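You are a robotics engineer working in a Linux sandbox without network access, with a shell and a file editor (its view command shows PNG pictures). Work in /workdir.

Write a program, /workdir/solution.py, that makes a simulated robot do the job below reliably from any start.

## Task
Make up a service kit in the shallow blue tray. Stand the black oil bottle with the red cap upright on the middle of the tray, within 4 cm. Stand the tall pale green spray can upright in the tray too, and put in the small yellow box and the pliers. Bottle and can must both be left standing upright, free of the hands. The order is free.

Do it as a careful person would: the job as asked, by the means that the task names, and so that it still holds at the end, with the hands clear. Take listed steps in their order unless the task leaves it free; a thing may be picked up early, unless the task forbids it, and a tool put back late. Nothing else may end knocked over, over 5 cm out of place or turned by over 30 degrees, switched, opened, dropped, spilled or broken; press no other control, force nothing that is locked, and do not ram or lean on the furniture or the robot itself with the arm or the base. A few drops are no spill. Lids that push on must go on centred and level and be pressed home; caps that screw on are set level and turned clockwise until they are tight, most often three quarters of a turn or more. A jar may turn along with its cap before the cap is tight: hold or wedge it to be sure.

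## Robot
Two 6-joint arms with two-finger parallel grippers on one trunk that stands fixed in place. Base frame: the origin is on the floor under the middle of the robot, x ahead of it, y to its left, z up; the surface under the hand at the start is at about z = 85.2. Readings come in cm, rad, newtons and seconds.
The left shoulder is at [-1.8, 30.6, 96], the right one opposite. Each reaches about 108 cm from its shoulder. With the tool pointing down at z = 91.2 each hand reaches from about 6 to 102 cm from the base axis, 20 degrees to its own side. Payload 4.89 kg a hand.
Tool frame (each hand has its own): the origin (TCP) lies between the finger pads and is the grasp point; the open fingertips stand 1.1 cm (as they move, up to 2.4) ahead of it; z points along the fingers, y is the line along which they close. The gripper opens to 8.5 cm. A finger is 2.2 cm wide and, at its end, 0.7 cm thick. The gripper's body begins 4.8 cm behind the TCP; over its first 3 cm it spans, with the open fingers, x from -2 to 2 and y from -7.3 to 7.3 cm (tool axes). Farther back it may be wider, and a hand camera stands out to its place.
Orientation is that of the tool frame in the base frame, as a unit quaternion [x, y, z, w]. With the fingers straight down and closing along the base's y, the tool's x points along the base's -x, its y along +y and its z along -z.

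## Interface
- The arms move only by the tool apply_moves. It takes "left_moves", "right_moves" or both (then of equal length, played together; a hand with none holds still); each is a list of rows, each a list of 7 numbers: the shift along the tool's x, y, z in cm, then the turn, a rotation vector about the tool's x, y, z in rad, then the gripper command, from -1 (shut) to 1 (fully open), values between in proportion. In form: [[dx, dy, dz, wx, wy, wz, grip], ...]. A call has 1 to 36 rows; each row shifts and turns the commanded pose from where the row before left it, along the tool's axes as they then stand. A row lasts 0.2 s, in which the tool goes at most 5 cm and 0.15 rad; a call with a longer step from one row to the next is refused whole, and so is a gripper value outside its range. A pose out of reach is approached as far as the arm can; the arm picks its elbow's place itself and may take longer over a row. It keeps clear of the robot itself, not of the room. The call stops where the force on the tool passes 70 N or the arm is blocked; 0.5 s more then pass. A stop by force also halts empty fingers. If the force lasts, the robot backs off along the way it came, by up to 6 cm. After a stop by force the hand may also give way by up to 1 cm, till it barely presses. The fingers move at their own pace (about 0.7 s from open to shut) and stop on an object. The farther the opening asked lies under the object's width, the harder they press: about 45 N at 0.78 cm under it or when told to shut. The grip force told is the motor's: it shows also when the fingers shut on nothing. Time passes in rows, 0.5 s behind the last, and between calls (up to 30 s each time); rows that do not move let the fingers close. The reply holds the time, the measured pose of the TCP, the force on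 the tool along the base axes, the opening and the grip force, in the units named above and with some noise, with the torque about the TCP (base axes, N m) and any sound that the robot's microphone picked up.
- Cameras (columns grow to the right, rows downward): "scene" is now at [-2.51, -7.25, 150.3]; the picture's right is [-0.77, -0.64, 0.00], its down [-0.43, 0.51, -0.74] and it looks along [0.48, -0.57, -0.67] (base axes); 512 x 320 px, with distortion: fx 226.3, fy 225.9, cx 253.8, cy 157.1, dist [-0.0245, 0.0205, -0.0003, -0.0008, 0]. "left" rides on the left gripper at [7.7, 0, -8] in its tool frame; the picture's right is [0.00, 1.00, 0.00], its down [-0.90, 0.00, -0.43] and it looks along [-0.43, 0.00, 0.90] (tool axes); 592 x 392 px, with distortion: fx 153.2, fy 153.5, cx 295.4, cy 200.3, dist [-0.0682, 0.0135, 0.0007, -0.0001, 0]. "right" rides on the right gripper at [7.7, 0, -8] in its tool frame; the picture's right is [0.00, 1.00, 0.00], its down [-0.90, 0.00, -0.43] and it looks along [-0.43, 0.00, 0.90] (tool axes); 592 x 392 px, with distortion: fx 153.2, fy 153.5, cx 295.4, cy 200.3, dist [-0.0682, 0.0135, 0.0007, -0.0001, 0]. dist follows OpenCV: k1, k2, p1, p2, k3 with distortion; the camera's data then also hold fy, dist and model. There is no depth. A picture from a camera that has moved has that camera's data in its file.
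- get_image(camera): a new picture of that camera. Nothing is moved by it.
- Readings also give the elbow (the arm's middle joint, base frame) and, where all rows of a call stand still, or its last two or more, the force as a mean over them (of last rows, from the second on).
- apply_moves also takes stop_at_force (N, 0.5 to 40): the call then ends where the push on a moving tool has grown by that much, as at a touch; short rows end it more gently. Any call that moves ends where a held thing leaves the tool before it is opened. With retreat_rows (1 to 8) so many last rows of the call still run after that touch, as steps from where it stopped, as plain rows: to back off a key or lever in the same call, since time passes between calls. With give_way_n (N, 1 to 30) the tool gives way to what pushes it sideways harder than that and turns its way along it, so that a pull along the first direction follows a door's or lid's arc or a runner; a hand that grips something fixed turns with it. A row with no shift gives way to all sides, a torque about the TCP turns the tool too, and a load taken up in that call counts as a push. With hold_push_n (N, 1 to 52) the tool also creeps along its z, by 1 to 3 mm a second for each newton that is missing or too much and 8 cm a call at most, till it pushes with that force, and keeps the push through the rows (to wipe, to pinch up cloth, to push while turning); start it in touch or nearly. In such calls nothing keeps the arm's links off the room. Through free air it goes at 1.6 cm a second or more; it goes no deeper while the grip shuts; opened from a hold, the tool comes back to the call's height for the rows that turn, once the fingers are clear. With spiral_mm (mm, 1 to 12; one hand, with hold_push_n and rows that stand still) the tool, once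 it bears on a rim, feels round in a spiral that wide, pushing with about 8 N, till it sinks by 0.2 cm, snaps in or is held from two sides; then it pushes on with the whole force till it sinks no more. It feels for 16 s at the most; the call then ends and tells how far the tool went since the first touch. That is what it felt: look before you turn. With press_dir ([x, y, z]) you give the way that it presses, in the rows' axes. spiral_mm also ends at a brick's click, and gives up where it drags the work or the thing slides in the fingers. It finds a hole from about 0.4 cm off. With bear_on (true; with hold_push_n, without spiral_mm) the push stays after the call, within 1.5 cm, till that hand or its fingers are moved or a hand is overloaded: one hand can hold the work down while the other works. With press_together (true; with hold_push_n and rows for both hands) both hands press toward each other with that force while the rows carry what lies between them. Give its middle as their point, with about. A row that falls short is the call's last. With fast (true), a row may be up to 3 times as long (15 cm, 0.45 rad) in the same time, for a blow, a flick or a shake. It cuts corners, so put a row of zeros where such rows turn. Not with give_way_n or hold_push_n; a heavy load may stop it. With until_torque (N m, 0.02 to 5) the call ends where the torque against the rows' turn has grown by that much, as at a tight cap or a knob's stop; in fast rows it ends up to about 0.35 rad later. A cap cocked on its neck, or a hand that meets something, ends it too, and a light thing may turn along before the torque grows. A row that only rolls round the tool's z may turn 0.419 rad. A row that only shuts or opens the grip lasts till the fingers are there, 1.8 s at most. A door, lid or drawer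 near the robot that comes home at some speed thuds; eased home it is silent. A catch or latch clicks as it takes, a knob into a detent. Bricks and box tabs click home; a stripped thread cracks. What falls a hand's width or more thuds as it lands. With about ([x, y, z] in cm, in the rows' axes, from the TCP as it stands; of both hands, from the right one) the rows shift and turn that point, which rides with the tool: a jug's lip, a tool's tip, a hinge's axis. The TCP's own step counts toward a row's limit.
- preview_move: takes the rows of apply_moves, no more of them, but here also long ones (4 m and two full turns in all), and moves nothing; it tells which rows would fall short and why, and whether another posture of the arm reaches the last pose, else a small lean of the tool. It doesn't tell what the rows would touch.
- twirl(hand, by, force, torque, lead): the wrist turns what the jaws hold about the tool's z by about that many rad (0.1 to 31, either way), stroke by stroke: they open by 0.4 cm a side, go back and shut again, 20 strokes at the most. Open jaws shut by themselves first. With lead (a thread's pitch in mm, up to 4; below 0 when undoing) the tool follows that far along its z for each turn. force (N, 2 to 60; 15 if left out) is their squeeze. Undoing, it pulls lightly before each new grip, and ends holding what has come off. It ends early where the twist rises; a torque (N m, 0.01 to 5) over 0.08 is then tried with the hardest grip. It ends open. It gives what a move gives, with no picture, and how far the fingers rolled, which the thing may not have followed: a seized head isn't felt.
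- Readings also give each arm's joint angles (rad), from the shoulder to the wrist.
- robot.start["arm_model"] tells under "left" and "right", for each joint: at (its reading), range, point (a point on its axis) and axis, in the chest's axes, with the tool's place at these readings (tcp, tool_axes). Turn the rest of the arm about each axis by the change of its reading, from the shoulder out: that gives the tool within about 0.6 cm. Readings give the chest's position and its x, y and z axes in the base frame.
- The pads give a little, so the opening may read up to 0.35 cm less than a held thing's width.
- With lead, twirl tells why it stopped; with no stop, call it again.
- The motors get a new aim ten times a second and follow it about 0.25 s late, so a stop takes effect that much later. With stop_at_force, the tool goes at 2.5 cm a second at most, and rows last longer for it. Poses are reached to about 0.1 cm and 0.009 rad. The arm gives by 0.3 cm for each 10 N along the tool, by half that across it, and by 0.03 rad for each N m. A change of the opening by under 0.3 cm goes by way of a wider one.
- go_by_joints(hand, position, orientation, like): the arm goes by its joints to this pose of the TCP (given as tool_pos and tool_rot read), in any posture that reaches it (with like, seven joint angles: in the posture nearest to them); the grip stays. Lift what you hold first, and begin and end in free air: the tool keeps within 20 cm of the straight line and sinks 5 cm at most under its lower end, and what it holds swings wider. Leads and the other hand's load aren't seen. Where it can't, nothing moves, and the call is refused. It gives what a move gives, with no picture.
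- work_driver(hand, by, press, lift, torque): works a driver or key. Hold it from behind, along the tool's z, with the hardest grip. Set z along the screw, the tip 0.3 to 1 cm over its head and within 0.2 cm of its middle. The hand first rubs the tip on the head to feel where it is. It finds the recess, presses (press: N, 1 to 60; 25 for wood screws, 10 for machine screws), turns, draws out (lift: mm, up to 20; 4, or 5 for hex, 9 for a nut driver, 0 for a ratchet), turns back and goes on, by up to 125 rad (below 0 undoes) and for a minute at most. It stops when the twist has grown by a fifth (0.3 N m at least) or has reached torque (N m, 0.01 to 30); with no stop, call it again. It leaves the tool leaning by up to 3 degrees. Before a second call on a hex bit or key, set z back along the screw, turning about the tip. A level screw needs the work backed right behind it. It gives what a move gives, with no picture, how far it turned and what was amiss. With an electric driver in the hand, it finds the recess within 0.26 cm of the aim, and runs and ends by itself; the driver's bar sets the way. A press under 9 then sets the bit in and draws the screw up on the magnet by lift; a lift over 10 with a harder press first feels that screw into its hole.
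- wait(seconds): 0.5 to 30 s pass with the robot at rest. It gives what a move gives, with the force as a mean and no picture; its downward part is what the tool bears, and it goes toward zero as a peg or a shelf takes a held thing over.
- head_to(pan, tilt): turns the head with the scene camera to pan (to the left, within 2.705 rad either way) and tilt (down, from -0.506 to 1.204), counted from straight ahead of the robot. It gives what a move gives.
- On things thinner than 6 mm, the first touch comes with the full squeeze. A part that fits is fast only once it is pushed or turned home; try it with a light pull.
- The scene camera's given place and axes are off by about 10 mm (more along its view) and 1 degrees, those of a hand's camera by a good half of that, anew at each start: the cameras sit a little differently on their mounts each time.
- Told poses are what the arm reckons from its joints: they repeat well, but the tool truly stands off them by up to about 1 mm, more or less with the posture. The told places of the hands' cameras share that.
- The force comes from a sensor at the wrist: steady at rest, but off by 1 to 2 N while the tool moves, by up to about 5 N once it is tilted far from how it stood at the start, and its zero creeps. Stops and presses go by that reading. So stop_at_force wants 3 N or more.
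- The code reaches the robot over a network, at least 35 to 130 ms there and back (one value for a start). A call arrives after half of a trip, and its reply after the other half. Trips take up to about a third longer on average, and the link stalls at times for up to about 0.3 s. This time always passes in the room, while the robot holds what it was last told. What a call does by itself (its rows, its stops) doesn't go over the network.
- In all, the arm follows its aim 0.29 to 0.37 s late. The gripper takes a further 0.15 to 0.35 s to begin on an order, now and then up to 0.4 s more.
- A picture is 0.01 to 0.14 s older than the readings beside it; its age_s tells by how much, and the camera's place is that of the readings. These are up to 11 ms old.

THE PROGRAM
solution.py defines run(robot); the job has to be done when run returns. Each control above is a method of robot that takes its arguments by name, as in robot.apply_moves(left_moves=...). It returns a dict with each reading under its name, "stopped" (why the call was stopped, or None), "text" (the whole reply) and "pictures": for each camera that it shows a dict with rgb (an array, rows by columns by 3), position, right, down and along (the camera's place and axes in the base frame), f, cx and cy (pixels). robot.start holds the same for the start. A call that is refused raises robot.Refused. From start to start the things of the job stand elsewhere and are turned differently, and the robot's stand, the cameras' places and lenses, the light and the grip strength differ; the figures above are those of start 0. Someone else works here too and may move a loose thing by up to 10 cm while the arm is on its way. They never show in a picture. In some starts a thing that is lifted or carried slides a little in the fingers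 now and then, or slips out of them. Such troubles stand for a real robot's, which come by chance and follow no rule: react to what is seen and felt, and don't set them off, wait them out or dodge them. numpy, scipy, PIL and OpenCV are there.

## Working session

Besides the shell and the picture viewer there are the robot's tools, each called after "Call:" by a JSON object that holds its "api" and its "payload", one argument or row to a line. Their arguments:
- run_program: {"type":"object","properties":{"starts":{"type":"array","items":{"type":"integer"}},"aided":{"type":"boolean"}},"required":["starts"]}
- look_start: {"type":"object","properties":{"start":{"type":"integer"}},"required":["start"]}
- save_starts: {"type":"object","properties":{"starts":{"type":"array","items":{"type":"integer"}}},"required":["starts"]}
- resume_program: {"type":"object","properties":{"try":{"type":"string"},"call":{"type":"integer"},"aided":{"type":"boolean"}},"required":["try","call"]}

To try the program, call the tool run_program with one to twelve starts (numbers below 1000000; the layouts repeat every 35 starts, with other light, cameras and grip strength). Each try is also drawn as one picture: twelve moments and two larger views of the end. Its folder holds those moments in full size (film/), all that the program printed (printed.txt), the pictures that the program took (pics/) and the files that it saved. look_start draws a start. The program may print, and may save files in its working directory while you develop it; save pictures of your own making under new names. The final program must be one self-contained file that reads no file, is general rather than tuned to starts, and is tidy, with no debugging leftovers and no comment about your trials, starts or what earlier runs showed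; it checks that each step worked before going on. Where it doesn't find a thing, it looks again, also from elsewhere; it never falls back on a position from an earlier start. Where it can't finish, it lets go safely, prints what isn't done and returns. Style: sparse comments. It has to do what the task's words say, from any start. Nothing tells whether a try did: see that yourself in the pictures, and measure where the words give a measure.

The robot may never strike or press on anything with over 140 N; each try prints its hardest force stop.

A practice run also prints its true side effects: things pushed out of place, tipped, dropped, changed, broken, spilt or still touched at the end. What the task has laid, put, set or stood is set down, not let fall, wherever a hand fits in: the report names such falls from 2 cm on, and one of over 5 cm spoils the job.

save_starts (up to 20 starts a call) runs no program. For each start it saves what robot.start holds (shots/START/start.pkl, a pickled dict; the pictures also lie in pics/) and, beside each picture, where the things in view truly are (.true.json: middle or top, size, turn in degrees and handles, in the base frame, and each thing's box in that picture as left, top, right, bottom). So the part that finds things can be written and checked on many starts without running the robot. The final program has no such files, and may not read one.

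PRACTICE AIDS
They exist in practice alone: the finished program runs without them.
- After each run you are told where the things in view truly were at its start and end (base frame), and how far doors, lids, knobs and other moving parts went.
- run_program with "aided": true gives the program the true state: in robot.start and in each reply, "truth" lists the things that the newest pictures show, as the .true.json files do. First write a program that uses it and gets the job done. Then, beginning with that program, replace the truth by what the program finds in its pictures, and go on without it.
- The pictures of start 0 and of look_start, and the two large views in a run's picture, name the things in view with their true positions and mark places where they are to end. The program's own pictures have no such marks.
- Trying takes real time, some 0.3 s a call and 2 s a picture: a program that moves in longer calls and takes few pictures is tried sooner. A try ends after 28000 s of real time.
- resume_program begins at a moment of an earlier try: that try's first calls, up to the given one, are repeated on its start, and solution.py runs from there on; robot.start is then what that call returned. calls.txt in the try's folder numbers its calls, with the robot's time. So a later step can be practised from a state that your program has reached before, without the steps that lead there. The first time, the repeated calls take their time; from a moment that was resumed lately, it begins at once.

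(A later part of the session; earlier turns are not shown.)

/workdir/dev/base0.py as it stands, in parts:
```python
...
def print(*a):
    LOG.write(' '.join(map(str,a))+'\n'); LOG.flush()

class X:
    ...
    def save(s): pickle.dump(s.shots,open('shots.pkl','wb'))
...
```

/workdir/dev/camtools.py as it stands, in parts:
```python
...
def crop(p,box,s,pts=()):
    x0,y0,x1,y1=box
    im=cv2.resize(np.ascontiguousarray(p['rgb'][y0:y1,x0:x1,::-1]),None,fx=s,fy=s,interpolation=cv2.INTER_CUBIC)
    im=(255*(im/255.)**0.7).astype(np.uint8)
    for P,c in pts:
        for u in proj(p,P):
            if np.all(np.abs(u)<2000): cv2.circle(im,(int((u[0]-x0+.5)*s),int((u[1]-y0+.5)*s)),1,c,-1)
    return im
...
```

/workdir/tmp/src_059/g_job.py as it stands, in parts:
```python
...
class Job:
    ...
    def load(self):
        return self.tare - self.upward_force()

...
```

Call:
{"api": "run_program", "payload": {
  "starts": [232,233,234,235,236,237,238,239,240,241]
}}

```text
start 232: the program ran to its end; ended at 254 s after 163 calls; force stops 0; side effects: none; picture: runs/059_start232/film.png
truly, at the start (base frame, cm): motor oil bottle middle [50.0, -31.0, 96.3], turned 90.0 degrees; blue tray top [34.0, -53.3, 85.6], turned 92.0 degrees; parts cleaner can middle [73.0, -69.0, 95.7], turned -33.0 degrees; yellow spark plug box middle [40.4, -26.3, 89.4], turned 116.0 degrees; blue parts tray middle [34.0, -53.3, 87.1], turned 92.0 degrees; blue pliers middle [73.0, -55.0, 85.7], turned -180.0 degrees; lid middle [50.0, -31.0, 106.7], turned 90.0 degrees; oily rag middle [59.1, -51.2, 89.5], turned 130.0 degrees; spray button middle [73.0, -69.0, 107.6], slid to -0.0 (shut 0.0, open 0.3); pliers handle middle [71.4, -56.7, 85.7], turned to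 -0.0 degrees (shut 0.0, open 32.0); sliding vice jaw middle [63.0, -24.3, 96.0], slid to 0.8 (shut 0.0, open 8.0); vice handle middle [61.6, -15.0, 86.3], turned to 576.0 degrees (shut 0.0, open 5760.0)
truly, at the end (base frame, cm): motor oil bottle middle [33.9, -53.1, 96.7], turned -13.0 degrees; blue tray top [34.0, -53.3, 85.6], turned 92.0 degrees; parts cleaner can middle [32.2, -67.0, 96.1], turned -112.0 degrees; yellow spark plug box middle [39.6, -66.7, 89.8], turned 63.0 degrees; blue parts tray middle [34.0, -53.3, 87.1], turned 92.0 degrees; blue pliers middle [32.8, -41.8, 86.1], turned -125.0 degrees; spray button middle [32.2, -67.0, 108.0], slid to -0.0 (shut 0.0, open 0.3); lid middle [34.0, -53.1, 107.1], turned -13.0 degrees
truly, parts that move: spray button slides from 0 (shut) to 3 (open) mm: -0 at the start, -0 to -0 on the way, -0 at the end; pliers handle turns from 0 (shut) to 32 (open) degrees: -0 at the start, -0 to -0 on the way, -0 at the end; sliding vice jaw slides from 0 (shut) to 80 (open) mm: 8 at the start, 8 to 8 on the way, 8 at the end; vice handle turns from 0 (shut) to 5760 (open) degrees: 576 at the start, 576 to 576 on the way, 576 at the end
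The kit is complete.

start 233: the program ran to its end; ended at 283 s after 183 calls; force stops 0; side effects: none; picture: runs/059_start233/film.png
truly, at the start (base frame, cm): motor oil bottle middle [50.0, -31.0, 96.3], turned 90.0 degrees; blue tray top [34.0, -53.3, 85.6], turned 92.0 degrees; parts cleaner can middle [63.4, -80.1, 95.7], turned 158.0 degrees; yellow spark plug box middle [39.5, -24.4, 89.4], turned -37.0 degrees; blue parts tray middle [34.0, -53.3, 87.1], turned 92.0 degrees; blue pliers middle [73.0, -55.0, 85.7], turned -180.0 degrees; lid middle [50.0, -31.0, 106.7], turned 90.0 degrees; sliding vice jaw middle [63.0, -24.3, 96.0], slid to 0.8 (shut 0.0, open 8.0); vice handle middle [61.6, -15.0, 86.3], turned to 576.0 degrees (shut 0.0, open 5760.0); oily rag middle [59.1, -51.2, 89.5], turned 130.0 degrees; spray button middle [63.4, -80.1, 107.6], slid to -0.0 (shut 0.0, open 0.3)
truly, at the end (base frame, cm): motor oil bottle middle [33.9, -53.0, 96.7], turned 2.0 degrees; blue tray top [34.0, -53.3, 85.6], turned 92.0 degrees; parts cleaner can middle [29.2, -65.9, 96.1], turned 150.0 degrees; yellow spark plug box middle [37.1, -66.6, 89.8], turned -118.0 degrees; blue parts tray middle [34.0, -53.3, 87.1], turned 92.0 degrees; blue pliers middle [32.7, -41.9, 86.1], turned -125.0 degrees; lid middle [33.9, -53.0, 107.1], turned 2.0 degrees; spray button middle [29.2, -65.9, 108.0], slid to -0.0 (shut 0.0, open 0.3)
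truly, parts that move: sliding vice jaw slides from 0 (shut) to 80 (open) mm: 8 at the start, 8 to 8 on the way, 8 at the end; vice handle turns from 0 (shut) to 5760 (open) degrees: 576 at the start, 576 to 576 on the way, 576 at the end; spray button slides from 0 (shut) to 3 (open) mm: -0 at the start, -0 to -0 on the way, -0 at the end; pliers handle turns from 0 (shut) to 32 (open) degrees: -0 at the start, -0 to 8 on the way, -0 at the end
Trying again: the pliers moved.
The kit is complete.

start 234: the program ran to its end; ended at 378 s after 226 calls; force stops 0; side effects: none; picture: runs/059_start234/film.png
truly, at the start (base frame, cm): motor oil bottle middle [66.0, 25.0, 96.3], turned 180.0 degrees; blue tray top [84.6, 7.5, 85.6], turned -178.0 degrees; parts cleaner can middle [100.6, 36.9, 95.7], turned -153.0 degrees; yellow spark plug box middle [58.8, 4.0, 89.4], turned -103.0 degrees; blue parts tray middle [84.6, 7.5, 87.1], turned -178.0 degrees; blue pliers middle [90.0, 48.0, 85.7], turned -90.0 degrees; sliding vice jaw middle [59.3, 38.0, 96.0], slid to 0.8 (shut 0.0, open 8.0); lid middle [66.0, 25.0, 106.7], turned 180.0 degrees; vice handle middle [50.0, 36.6, 86.3], turned to 576.0 degrees (shut 0.0, open 5760.0); torn carton flap middle [65.0, 64.7, 90.9], turned 180.0 degrees
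truly, at the end (base frame, cm): motor oil bottle middle [84.4, 7.8, 96.7], turned 167.0 degrees; parts cleaner can middle [96.4, 13.1, 96.1], turned 172.0 degrees; yellow spark plug box middle [71.9, 13.2, 89.8], turned -147.0 degrees; blue parts tray middle [84.6, 7.5, 87.1], turned -178.0 degrees; blue pliers middle [73.6, 3.6, 86.1], turned -155.0 degrees; lid middle [84.4, 7.8, 107.1], turned 167.0 degrees; spray button middle [96.4, 13.1, 108.0], slid to -0.0 (shut 0.0, open 0.3); sliding vice jaw middle [59.3, 38.0, 96.0], slid to 0.8 (shut 0.0, open 8.0); oily rag middle [86.2, 34.1, 89.5], turned -140.0 degrees
truly, parts that move: sliding vice jaw slides from 0 (shut) to 80 (open) mm: 8 at the start, 8 to 8 on the way, 8 at the end; vice handle turns from 0 (shut) to 5760 (open) degrees: 576 at the start, 576 to 576 on the way, 576 at the end; spray button slides from 0 (shut) to 3 (open) mm: -0 at the start, -0 to -0 on the way, -0 at the end; pliers handle turns from 0 (shut) to 32 (open) degrees: -0 at the start, -0 to -0 on the way, -0 at the end
Trying again: the pliers slipped out.
Trying again: the pliers slipped out.
The kit is complete.

start 235: the program ran to its end; ended at 311 s after 197 calls; force stops 0; side effects: none; picture: runs/059_start235/film.png
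truly, at the start (base frame, cm): motor oil bottle middle [49.4, -25.8, 96.3], turned -8.0 degrees; blue tray top [34.0, -53.3, 85.6], turned 92.0 degrees; parts cleaner can middle [63.4, -67.9, 95.7], turned -113.0 degrees; yellow spark plug box middle [38.6, -26.7, 89.4], turned -133.0 degrees; blue parts tray middle [34.0, -53.3, 87.1], turned 92.0 degrees; blue pliers middle [73.0, -55.0, 85.7], turned -180.0 degrees; lid middle [49.4, -25.8, 106.7], turned -8.0 degrees; sliding vice jaw middle [63.0, -24.3, 96.0], slid to 0.8 (shut 0.0, open 8.0); spray button middle [63.4, -67.9, 107.6], slid to -0.0 (shut 0.0, open 0.3); vice handle middle [61.6, -15.0, 86.3], turned to 576.0 degrees (shut 0.0, open 5760.0); oily rag middle [59.1, -51.2, 89.5], turned 130.0 degrees
truly, at the end (base frame, cm): motor oil bottle middle [33.9, -53.3, 96.7], turned 35.0 degrees; blue tray top [34.0, -53.3, 85.6], turned 92.0 degrees; parts cleaner can middle [39.2, -65.1, 96.1], turned -141.0 degrees; yellow spark plug box middle [28.3, -41.4, 89.8], turned 32.0 degrees; blue parts tray middle [34.0, -53.3, 87.1], turned 92.0 degrees; blue pliers middle [38.7, -43.0, 86.1], turned 175.0 degrees; spray button middle [39.2, -65.1, 108.0], slid to -0.0 (shut 0.0, open 0.3); lid middle [33.9, -53.3, 107.1], turned 35.0 degrees; oily rag middle [59.1, -51.2, 89.5], turned 130.0 degrees
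truly, parts that move: sliding vice jaw slides from 0 (shut) to 80 (open) mm: 8 at the start, 8 to 8 on the way, 8 at the end; spray button slides from 0 (shut) to 3 (open) mm: -0 at the start, -0 to -0 on the way, -0 at the end; vice handle turns from 0 (shut) to 5760 (open) degrees: 576 at the start, 576 to 576 on the way, 576 at the end; pliers handle turns from 0 (shut) to 32 (open) degrees: -0 at the start, -0 to -0 on the way, -0 at the end
Trying again: the pliers slipped out.
Trying again: lost sight of the bottle.
The kit is complete.

start 236: the program ran to its end; ended at 254 s after 155 calls; force stops 0; side effects: none; picture: runs/059_start236/film.png
truly, at the start (base frame, cm): motor oil bottle middle [49.0, -25.5, 96.3], turned 21.0 degrees; blue tray top [34.0, -53.3, 85.6], turned 92.0 degrees; parts cleaner can middle [53.3, -64.6, 95.7], turned 106.0 degrees; yellow spark plug box middle [37.3, -25.0, 89.4], turned 15.0 degrees; blue parts tray middle [34.0, -53.3, 87.1], turned 92.0 degrees; blue pliers middle [73.0, -55.0, 85.7], turned -180.0 degrees; spray button middle [53.3, -64.6, 107.6], slid to -0.0 (shut 0.0, open 0.3); lid middle [49.0, -25.5, 106.7], turned 21.0 degrees; oily rag middle [59.1, -51.2, 89.5], turned 130.0 degrees; sliding vice jaw middle [63.0, -24.3, 96.0], slid to 0.8 (shut 0.0, open 8.0); pliers handle middle [71.4, -56.7, 85.7], turned to -0.0 degrees (shut 0.0, open 32.0); vice handle middle [61.6, -15.0, 86.3], turned to 576.0 degrees (shut 0.0, open 5760.0)
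truly, at the end (base frame, cm): motor oil bottle middle [34.1, -53.6, 96.7], turned -43.0 degrees; blue tray top [34.0, -53.2, 85.6], turned 92.0 degrees; parts cleaner can middle [39.6, -65.2, 96.1], turned 100.0 degrees; yellow spark plug box middle [28.5, -41.7, 89.8], turned -163.0 degrees; blue parts tray middle [34.0, -53.2, 87.1], turned 92.0 degrees; blue pliers middle [39.0, -42.9, 86.1], turned 175.0 degrees; spray button middle [39.6, -65.2, 108.0], slid to -0.0 (shut 0.0, open 0.3); lid middle [34.1, -53.6, 107.1], turned -43.0 degrees; oily rag middle [59.1, -51.2, 89.5], turned 130.0 degrees
truly, parts that move: spray button slides from 0 (shut) to 3 (open) mm: -0 at the start, -0 to -0 on the way, -0 at the end; sliding vice jaw slides from 0 (shut) to 80 (open) mm: 8 at the start, 8 to 8 on the way, 8 at the end; pliers handle turns from 0 (shut) to 32 (open) degrees: -0 at the start, -0 to -0 on the way, -0 at the end; vice handle turns from 0 (shut) to 5760 (open) degrees: 576 at the start, 576 to 576 on the way, 576 at the end
The kit is complete.

start 237: the program ran to its end; ended at 255 s after 158 calls; force stops 0; side effects: none; picture: runs/059_start237/film.png
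truly, at the start (base frame, cm): motor oil bottle middle [50.0, -31.0, 96.3], turned 90.0 degrees; blue tray top [34.0, -53.3, 85.6], turned 92.0 degrees; parts cleaner can middle [68.7, -73.9, 95.7], turned -102.0 degrees; yellow spark plug box middle [40.0, -27.8, 89.4], turned -91.0 degrees; blue parts tray middle [34.0, -53.3, 87.1], turned 92.0 degrees; blue pliers middle [73.0, -55.0, 85.7], turned -180.0 degrees; lid middle [50.0, -31.0, 106.7], turned 90.0 degrees; oily rag middle [59.1, -51.2, 89.5], turned 130.0 degrees; sliding vice jaw middle [63.0, -24.3, 96.0], slid to 0.8 (shut 0.0, open 8.0); vice handle middle [61.6, -15.0, 86.3], turned to 576.0 degrees (shut 0.0, open 5760.0); spray button middle [68.7, -73.9, 107.6], slid to -0.0 (shut 0.0, open 0.3); pliers handle middle [71.4, -56.7, 85.7], turned to -0.0 degrees (shut 0.0, open 32.0)
truly, at the end (base frame, cm): motor oil bottle middle [34.1, -53.6, 96.7], turned 167.0 degrees; blue tray top [34.0, -53.3, 85.6], turned 92.0 degrees; parts cleaner can middle [39.3, -65.1, 96.1], turned -109.0 degrees; yellow spark plug box middle [38.5, -37.9, 89.8], turned -163.0 degrees; blue parts tray middle [34.0, -53.3, 87.1], turned 92.0 degrees; blue pliers middle [32.6, -41.9, 86.1], turned -125.0 degrees; sliding vice jaw middle [63.0, -24.3, 96.0], slid to 0.8 (shut 0.0, open 8.0); lid middle [34.1, -53.6, 107.1], turned 167.0 degrees; spray button middle [39.3, -65.1, 108.0], slid to -0.0 (shut 0.0, open 0.3); oily rag middle [59.1, -51.2, 89.5], turned 130.0 degrees
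truly, parts that move: sliding vice jaw slides from 0 (shut) to 80 (open) mm: 8 at the start, 8 to 8 on the way, 8 at the end; vice handle turns from 0 (shut) to 5760 (open) degrees: 576 at the start, 576 to 576 on the way, 576 at the end; spray button slides from 0 (shut) to 3 (open) mm: -0 at the start, -0 to -0 on the way, -0 at the end; pliers handle turns from 0 (shut) to 32 (open) degrees: -0 at the start, -0 to -0 on the way, -0 at the end
The kit is complete.

start 238: the program ran to its end; ended at 263 s after 164 calls; force stops 0; side effects: none; picture: runs/059_start238/film.png
truly, at the start (base frame, cm): motor oil bottle middle [44.7, -37.3, 96.3], turned 53.0 degrees; blue tray top [33.1, -70.3, 85.6], turned 79.0 degrees; parts cleaner can middle [69.6, -82.5, 95.7], turned 26.0 degrees; yellow spark plug box middle [22.0, -33.2, 89.4], turned 54.0 degrees; blue parts tray middle [33.1, -70.3, 87.1], turned 79.0 degrees; blue pliers middle [74.0, -63.6, 85.7], turned -8.0 degrees; lid middle [44.7, -37.3, 106.7], turned 53.0 degrees; vice handle middle [61.6, -20.0, 86.3], turned to 576.0 degrees (shut 0.0, open 5760.0); sliding vice jaw middle [63.0, -29.3, 96.0], slid to 0.8 (shut 0.0, open 8.0); oily rag middle [59.1, -56.2, 89.5], turned 130.0 degrees
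truly, at the end (base frame, cm): motor oil bottle middle [33.1, -70.5, 96.7], turned 4.0 degrees; blue tray top [33.1, -70.3, 85.6], turned 79.0 degrees; parts cleaner can middle [37.7, -85.2, 96.1], turned -3.0 degrees; yellow spark plug box middle [30.7, -83.7, 89.8], turned 79.0 degrees; blue parts tray middle [33.1, -70.3, 87.1], turned 79.0 degrees; blue pliers middle [34.4, -58.9, 86.1], turned -152.0 degrees; spray button middle [37.7, -85.2, 108.0], slid to -0.0 (shut 0.0, open 0.3); lid middle [33.1, -70.5, 107.1], turned 4.0 degrees
truly, parts that move: vice handle turns from 0 (shut) to 5760 (open) degrees: 576 at the start, 576 to 576 on the way, 576 at the end; sliding vice jaw slides from 0 (shut) to 80 (open) mm: 8 at the start, 8 to 8 on the way, 8 at the end; spray button slides from 0 (shut) to 3 (open) mm: -0 at the start, -0 to -0 on the way, -0 at the end; pliers handle turns from 0 (shut) to 32 (open) degrees: -0 at the start, -0 to -0 on the way, -0 at the end
The kit is complete.

start 239: the program ran to its end; ended at 346 s after 218 calls; force stops 0; side effects: none; picture: runs/059_start239/film.png
truly, at the start (base frame, cm): motor oil bottle middle [50.0, -41.0, 96.3], turned 90.0 degrees; blue tray top [34.0, -63.3, 85.6], turned 92.0 degrees; parts cleaner can middle [70.9, -85.0, 95.7], turned 85.0 degrees; yellow spark plug box middle [31.9, -37.7, 89.4], turned -9.0 degrees; blue parts tray middle [34.0, -63.3, 87.1], turned 92.0 degrees; blue pliers middle [73.9, -71.7, 85.7], turned 165.0 degrees; lid middle [50.0, -41.0, 106.7], turned 90.0 degrees; oily rag middle [59.1, -61.2, 89.5], turned 130.0 degrees; sliding vice jaw middle [63.0, -34.3, 96.0], slid to 0.8 (shut 0.0, open 8.0); vice handle middle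 [61.6, -25.0, 86.3], turned to 576.0 degrees (shut 0.0, open 5760.0); pliers handle middle [71.9, -72.9, 85.7], turned to -0.0 degrees (shut 0.0, open 32.0)
truly, at the end (base frame, cm): motor oil bottle middle [33.9, -63.1, 96.7], turned 17.0 degrees; blue tray top [34.0, -63.3, 85.6], turned 92.0 degrees; parts cleaner can middle [39.2, -75.1, 96.1], turned 55.0 degrees; yellow spark plug box middle [29.4, -75.4, 89.8], turned -58.0 degrees; blue parts tray middle [34.0, -63.3, 87.1], turned 92.0 degrees; blue pliers middle [32.9, -51.7, 86.1], turned -140.0 degrees; spray button middle [39.2, -75.1, 108.0], slid to -0.0 (shut 0.0, open 0.3); lid middle [33.9, -63.1, 107.1], turned 17.0 degrees
truly, parts that move: sliding vice jaw slides from 0 (shut) to 80 (open) mm: 8 at the start, 8 to 8 on the way, 8 at the end; vice handle turns from 0 (shut) to 5760 (open) degrees: 576 at the start, 576 to 576 on the way, 576 at the end; pliers handle turns from 0 (shut) to 32 (open) degrees: -0 at the start, -0 to 11.2 on the way, -0 at the end; spray button slides from 0 (shut) to 3 (open) mm: -0 at the start, -0 to -0 on the way, -0 at the end; kick-start lever turns from 0 (shut) to 95 (open) degrees: -0 at the start, -0 to -0 on the way, -0 at the end
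Trying again: lost sight of the pliers.
Trying again: the pliers slipped out.
The kit is complete.

start 240: the program ran to its end; ended at 270 s after 162 calls; force stops 0; side effects: none; picture: runs/059_start240/film.png
truly, at the start (base frame, cm): motor oil bottle middle [50.0, -31.0, 96.3], turned 90.0 degrees; blue tray top [31.5, -68.4, 85.6], turned -83.0 degrees; parts cleaner can middle [57.7, -73.5, 95.7], turned 21.0 degrees; yellow spark plug box middle [24.0, -23.8, 89.4], turned -2.0 degrees; blue parts tray middle [31.5, -68.4, 87.1], turned -83.0 degrees; blue pliers middle [71.0, -69.7, 85.7], turned 179.0 degrees; lid middle [50.0, -31.0, 106.7], turned 90.0 degrees; oily rag middle [59.1, -51.2, 89.5], turned 130.0 degrees; sliding vice jaw middle [63.0, -24.3, 96.0], slid to 0.8 (shut 0.0, open 8.0); pliers handle middle [69.4, -71.4, 85.7], turned to -0.0 degrees (shut 0.0, open 32.0); vice handle middle [61.6, -15.0, 86.3], turned to 576.0 degrees (shut 0.0, open 5760.0)
truly, at the end (base frame, cm): motor oil bottle middle [31.8, -68.3, 96.7], turned 21.0 degrees; blue tray top [31.5, -68.4, 85.6], turned -83.0 degrees; parts cleaner can middle [37.7, -79.6, 96.1], turned -8.0 degrees; yellow spark plug box middle [30.6, -81.9, 89.8], turned 6.0 degrees; blue parts tray middle [31.5, -68.4, 87.1], turned -83.0 degrees; blue pliers middle [29.6, -56.5, 86.1], turned -135.0 degrees; lid middle [31.8, -68.3, 107.1], turned 21.0 degrees; spray button middle [37.7, -79.6, 108.0], slid to -0.0 (shut 0.0, open 0.3); oily rag middle [59.1, -51.2, 89.5], turned 130.0 degrees
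truly, parts that move: sliding vice jaw slides from 0 (shut) to 80 (open) mm: 8 at the start, 8 to 8 on the way, 8 at the end; pliers handle turns from 0 (shut) to 32 (open) degrees: -0 at the start, -0 to -0 on the way, -0 at the end; vice handle turns from 0 (shut) to 5760 (open) degrees: 576 at the start, 576 to 576 on the way, 576 at the end; spray button slides from 0 (shut) to 3 (open) mm: -0 at the start, -0 to -0 on the way, -0 at the end
The kit is complete.

start 241: the program ran to its end; ended at 394 s after 237 calls; force stops 0; side effects: none; picture: runs/059_start241/film.png
truly, at the start (base frame, cm): motor oil bottle middle [51.8, -33.0, 96.3], turned -91.0 degrees; blue tray top [32.3, -71.6, 85.6], turned 104.0 degrees; parts cleaner can middle [60.0, -71.1, 95.7], turned 138.0 degrees; yellow spark plug box middle [30.9, -29.4, 89.4], turned 33.0 degrees; blue parts tray middle [32.3, -71.6, 87.1], turned 104.0 degrees; blue pliers middle [73.2, -61.6, 85.7], turned 14.0 degrees; lid middle [51.8, -33.0, 106.7], turned -91.0 degrees; spray button middle [60.0, -71.1, 107.6], slid to -0.0 (shut 0.0, open 0.3); oily rag middle [59.1, -56.2, 89.5], turned 130.0 degrees; sliding vice jaw middle [63.0, -29.3, 96.0], slid to 0.8 (shut 0.0, open 8.0); vice handle middle [61.6, -20.0, 86.3], turned to 576.0 degrees (shut 0.0, open 5760.0); pliers handle middle [74.3, -59.5, 85.7], turned to -0.0 degrees (shut 0.0, open 32.0)
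truly, at the end (base frame, cm): motor oil bottle middle [32.4, -71.5, 96.7], turned -152.0 degrees; blue tray top [32.3, -71.6, 85.6], turned 104.0 degrees; parts cleaner can middle [39.9, -81.9, 96.1], turned 99.0 degrees; yellow spark plug box middle [30.3, -84.4, 89.8], turned -15.0 degrees; blue parts tray middle [32.3, -71.6, 87.1], turned 104.0 degrees; blue pliers middle [30.7, -60.1, 86.1], turned 83.0 degrees; spray button middle [39.9, -81.9, 108.0], slid to -0.0 (shut 0.0, open 0.3); lid middle [32.4, -71.5, 107.1], turned -152.0 degrees
truly, parts that move: spray button slides from 0 (shut) to 3 (open) mm: -0 at the start, -0 to -0 on the way, -0 at the end; sliding vice jaw slides from 0 (shut) to 80 (open) mm: 8 at the start, 8 to 8 on the way, 8 at the end; vice handle turns from 0 (shut) to 5760 (open) degrees: 576 at the start, 576 to 576 on the way, 576 at the end; pliers handle turns from 0 (shut) to 32 (open) degrees: -0 at the start, -0 to 18.6 on the way, -0 at the end
Trying again: lost sight of the pliers.
Trying again: the pliers slipped out.
Trying again: the pliers slipped out.
The kit is complete.
```

```bash
cd /workdir && cat > tmp/mont4.py <<'E'
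import sys,glob,json,os,numpy as np
from PIL import Image, ImageDraw
M=np.array([[0,1,0],[-0.9026,0,-0.4305],[-0.4305,0,0.9026]]).T
ims=[]
for d in sys.argv[1:]:
    fs=sorted(glob.glob(f"runs/{d}/pics/*_right.json")+glob.glob(f"runs/{d}/pics/*_left.json"))[2:]; P=[];L=[]
    for f in fs:
        j=json.load(open(f)); R=np.array([j["right"],j["down"],j["along"]]).T@M.T; P.append(np.array(j["position"])-R@[7.7,0,-8]); L.append(np.degrees(np.arcsin(R[2,0])))
    P=np.array(P)
    for k in range(len(P)-4):
        if P[k,2]<89 and P[k,2]<P[k+1,2]-.5 and P[k-1,2]>P[k,2]+2:
            print(d,os.path.basename(fs[k])[:3],P[k].round(1),'lean %.0f'%L[k],'then z',P[k+1:k+5,2].round(1))
            for i in range(k,k+4):
                im=Image.open(fs[i][:-4]+'png').convert("RGB").crop((206,130,386,290))
                ImageDraw.Draw(im).text((3,3),f"{d[-3:]} {os.path.basename(fs[i])[:3]} z{P[i,2]:.1f}",fill=(255,255,0)); ims.append(im)
out=Image.new("RGB",(1440,160*-(-len(ims)//8)))
for i,im in enumerate(ims): out.paste(im,(180*(i%8),160*(i//8)))
out.save("tmp/a.png")
E
python tmp/mont4.py 059_start234 059_start235 059_start239 059_start241
```

```text
059_start234 062 [92.9 48.6 87.5] lean -0 then z [ 88.4 131.6 133.4 113.1]
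059_start234 093 [92.1 49.1 87.5] lean -0 then z [ 88.5 131.4 133.5 113.2]
059_start234 123 [91.4 48.9 87.5] lean 0 then z [ 88.5  98.  107.5 107.5]
059_start235 137 [ 73.  -57.7  87.6] lean 0 then z [ 88.6 129.5 133.  113. ]
059_start235 165 [ 73.1 -57.   87.6] lean 0 then z [ 88.6 106.  106.  106.1]
059_start239 085 [ 76.1 -65.9  87.6] lean 0 then z [ 88.6  98.1 107.5 107.6]
059_start239 139 [ 37.7 -53.9  88. ] lean 0 then z [ 89. 101. 101. 101.]
059_start241 158 [ 67.9 -64.8  87.6] lean 0 then z [129.4 131.8 113.2 103.9]
059_start241 183 [ 68.1 -65.6  87.6] lean 0 then z [ 88.6 130.5 129.9 113.6]
059_start241 238 [ 68.1 -66.1  87.6] lean -0 then z [ 88.6  98.1 107.5 107.5]
```

View /workdir/tmp/a.png

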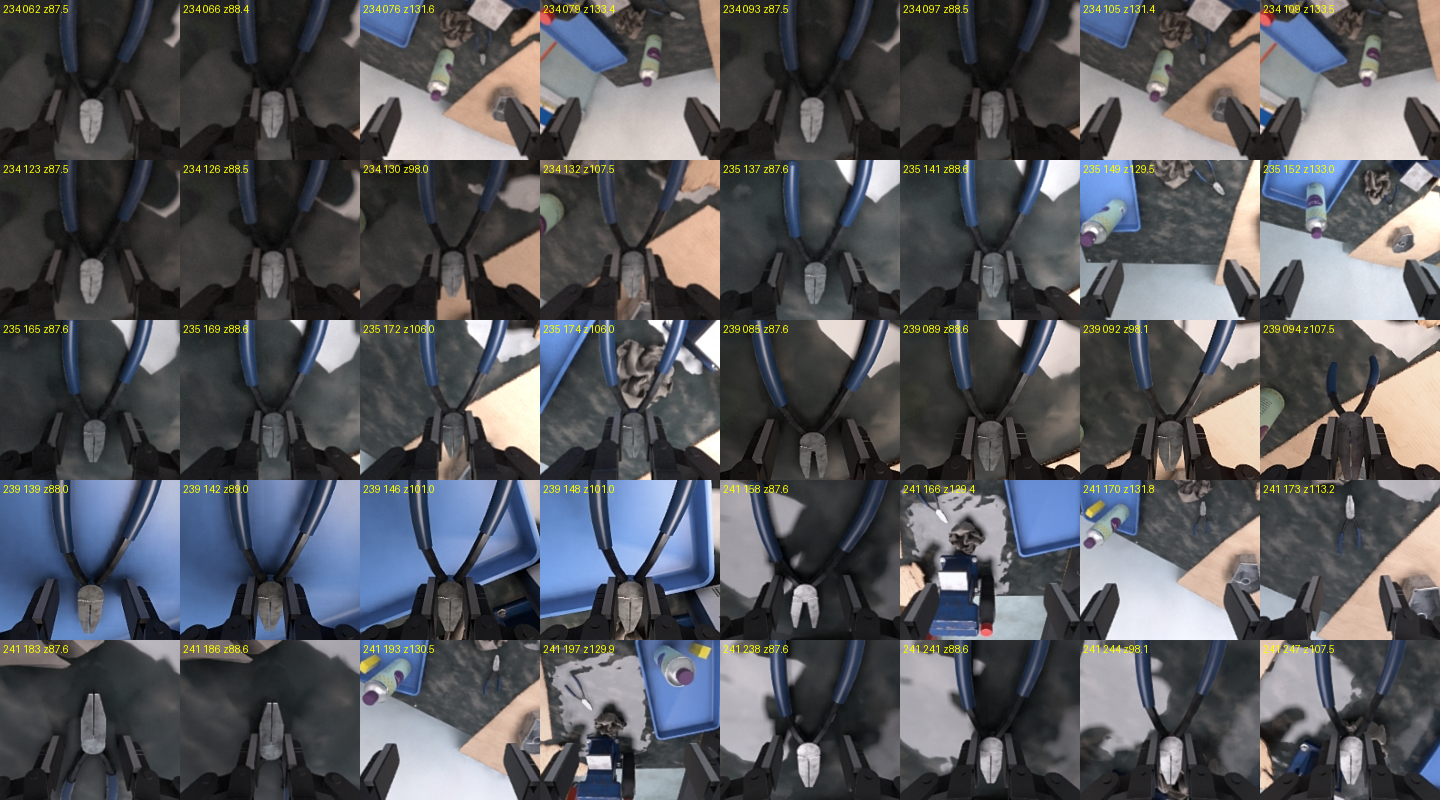

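```bash
cd /workdir && cmp solution.py runs/059_start241/solution.py && echo "solution.py is the file that was tried"; grep -n "#" solution.py | grep -v "# ----" | cut -c1-150; python - <<'E'
from PIL import Image
o=Image.new('RGB',(1500,500))
for i,s in enumerate(range(232,242)):
    im=Image.open(f'/workdir/runs/059_start{s}/film.png').convert('RGB'); o.paste(im.crop((780,630,1140,930)).resize((300,250)),(300*(i%5),250*(i//5)))
o.save('/workdir/tmp/b.png')
E
```

```text
solution.py is the file that was tried
189:# blocks: middle x, half length, half width, corner radius, bottom, top
442:# the convex, coloured parts by which a thing is known
801:# held: the thing's name and its pose in the tool frame; hang: how far held pliers hang down
1023:# tool: where the hand takes hold or lets go; outcome: the tool's and the thing's poses once that is in its place
1217:    if name == "pliers":  # in a leaning hand they swing, so that counts as a tight fit
```

View /workdir/tmp/b.png

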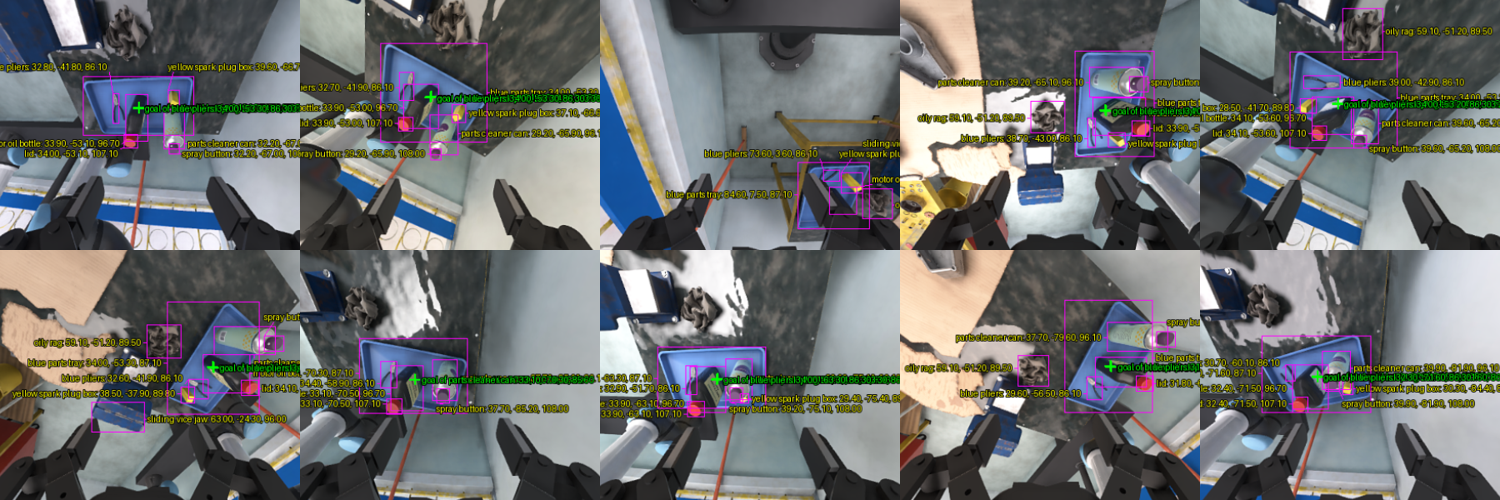

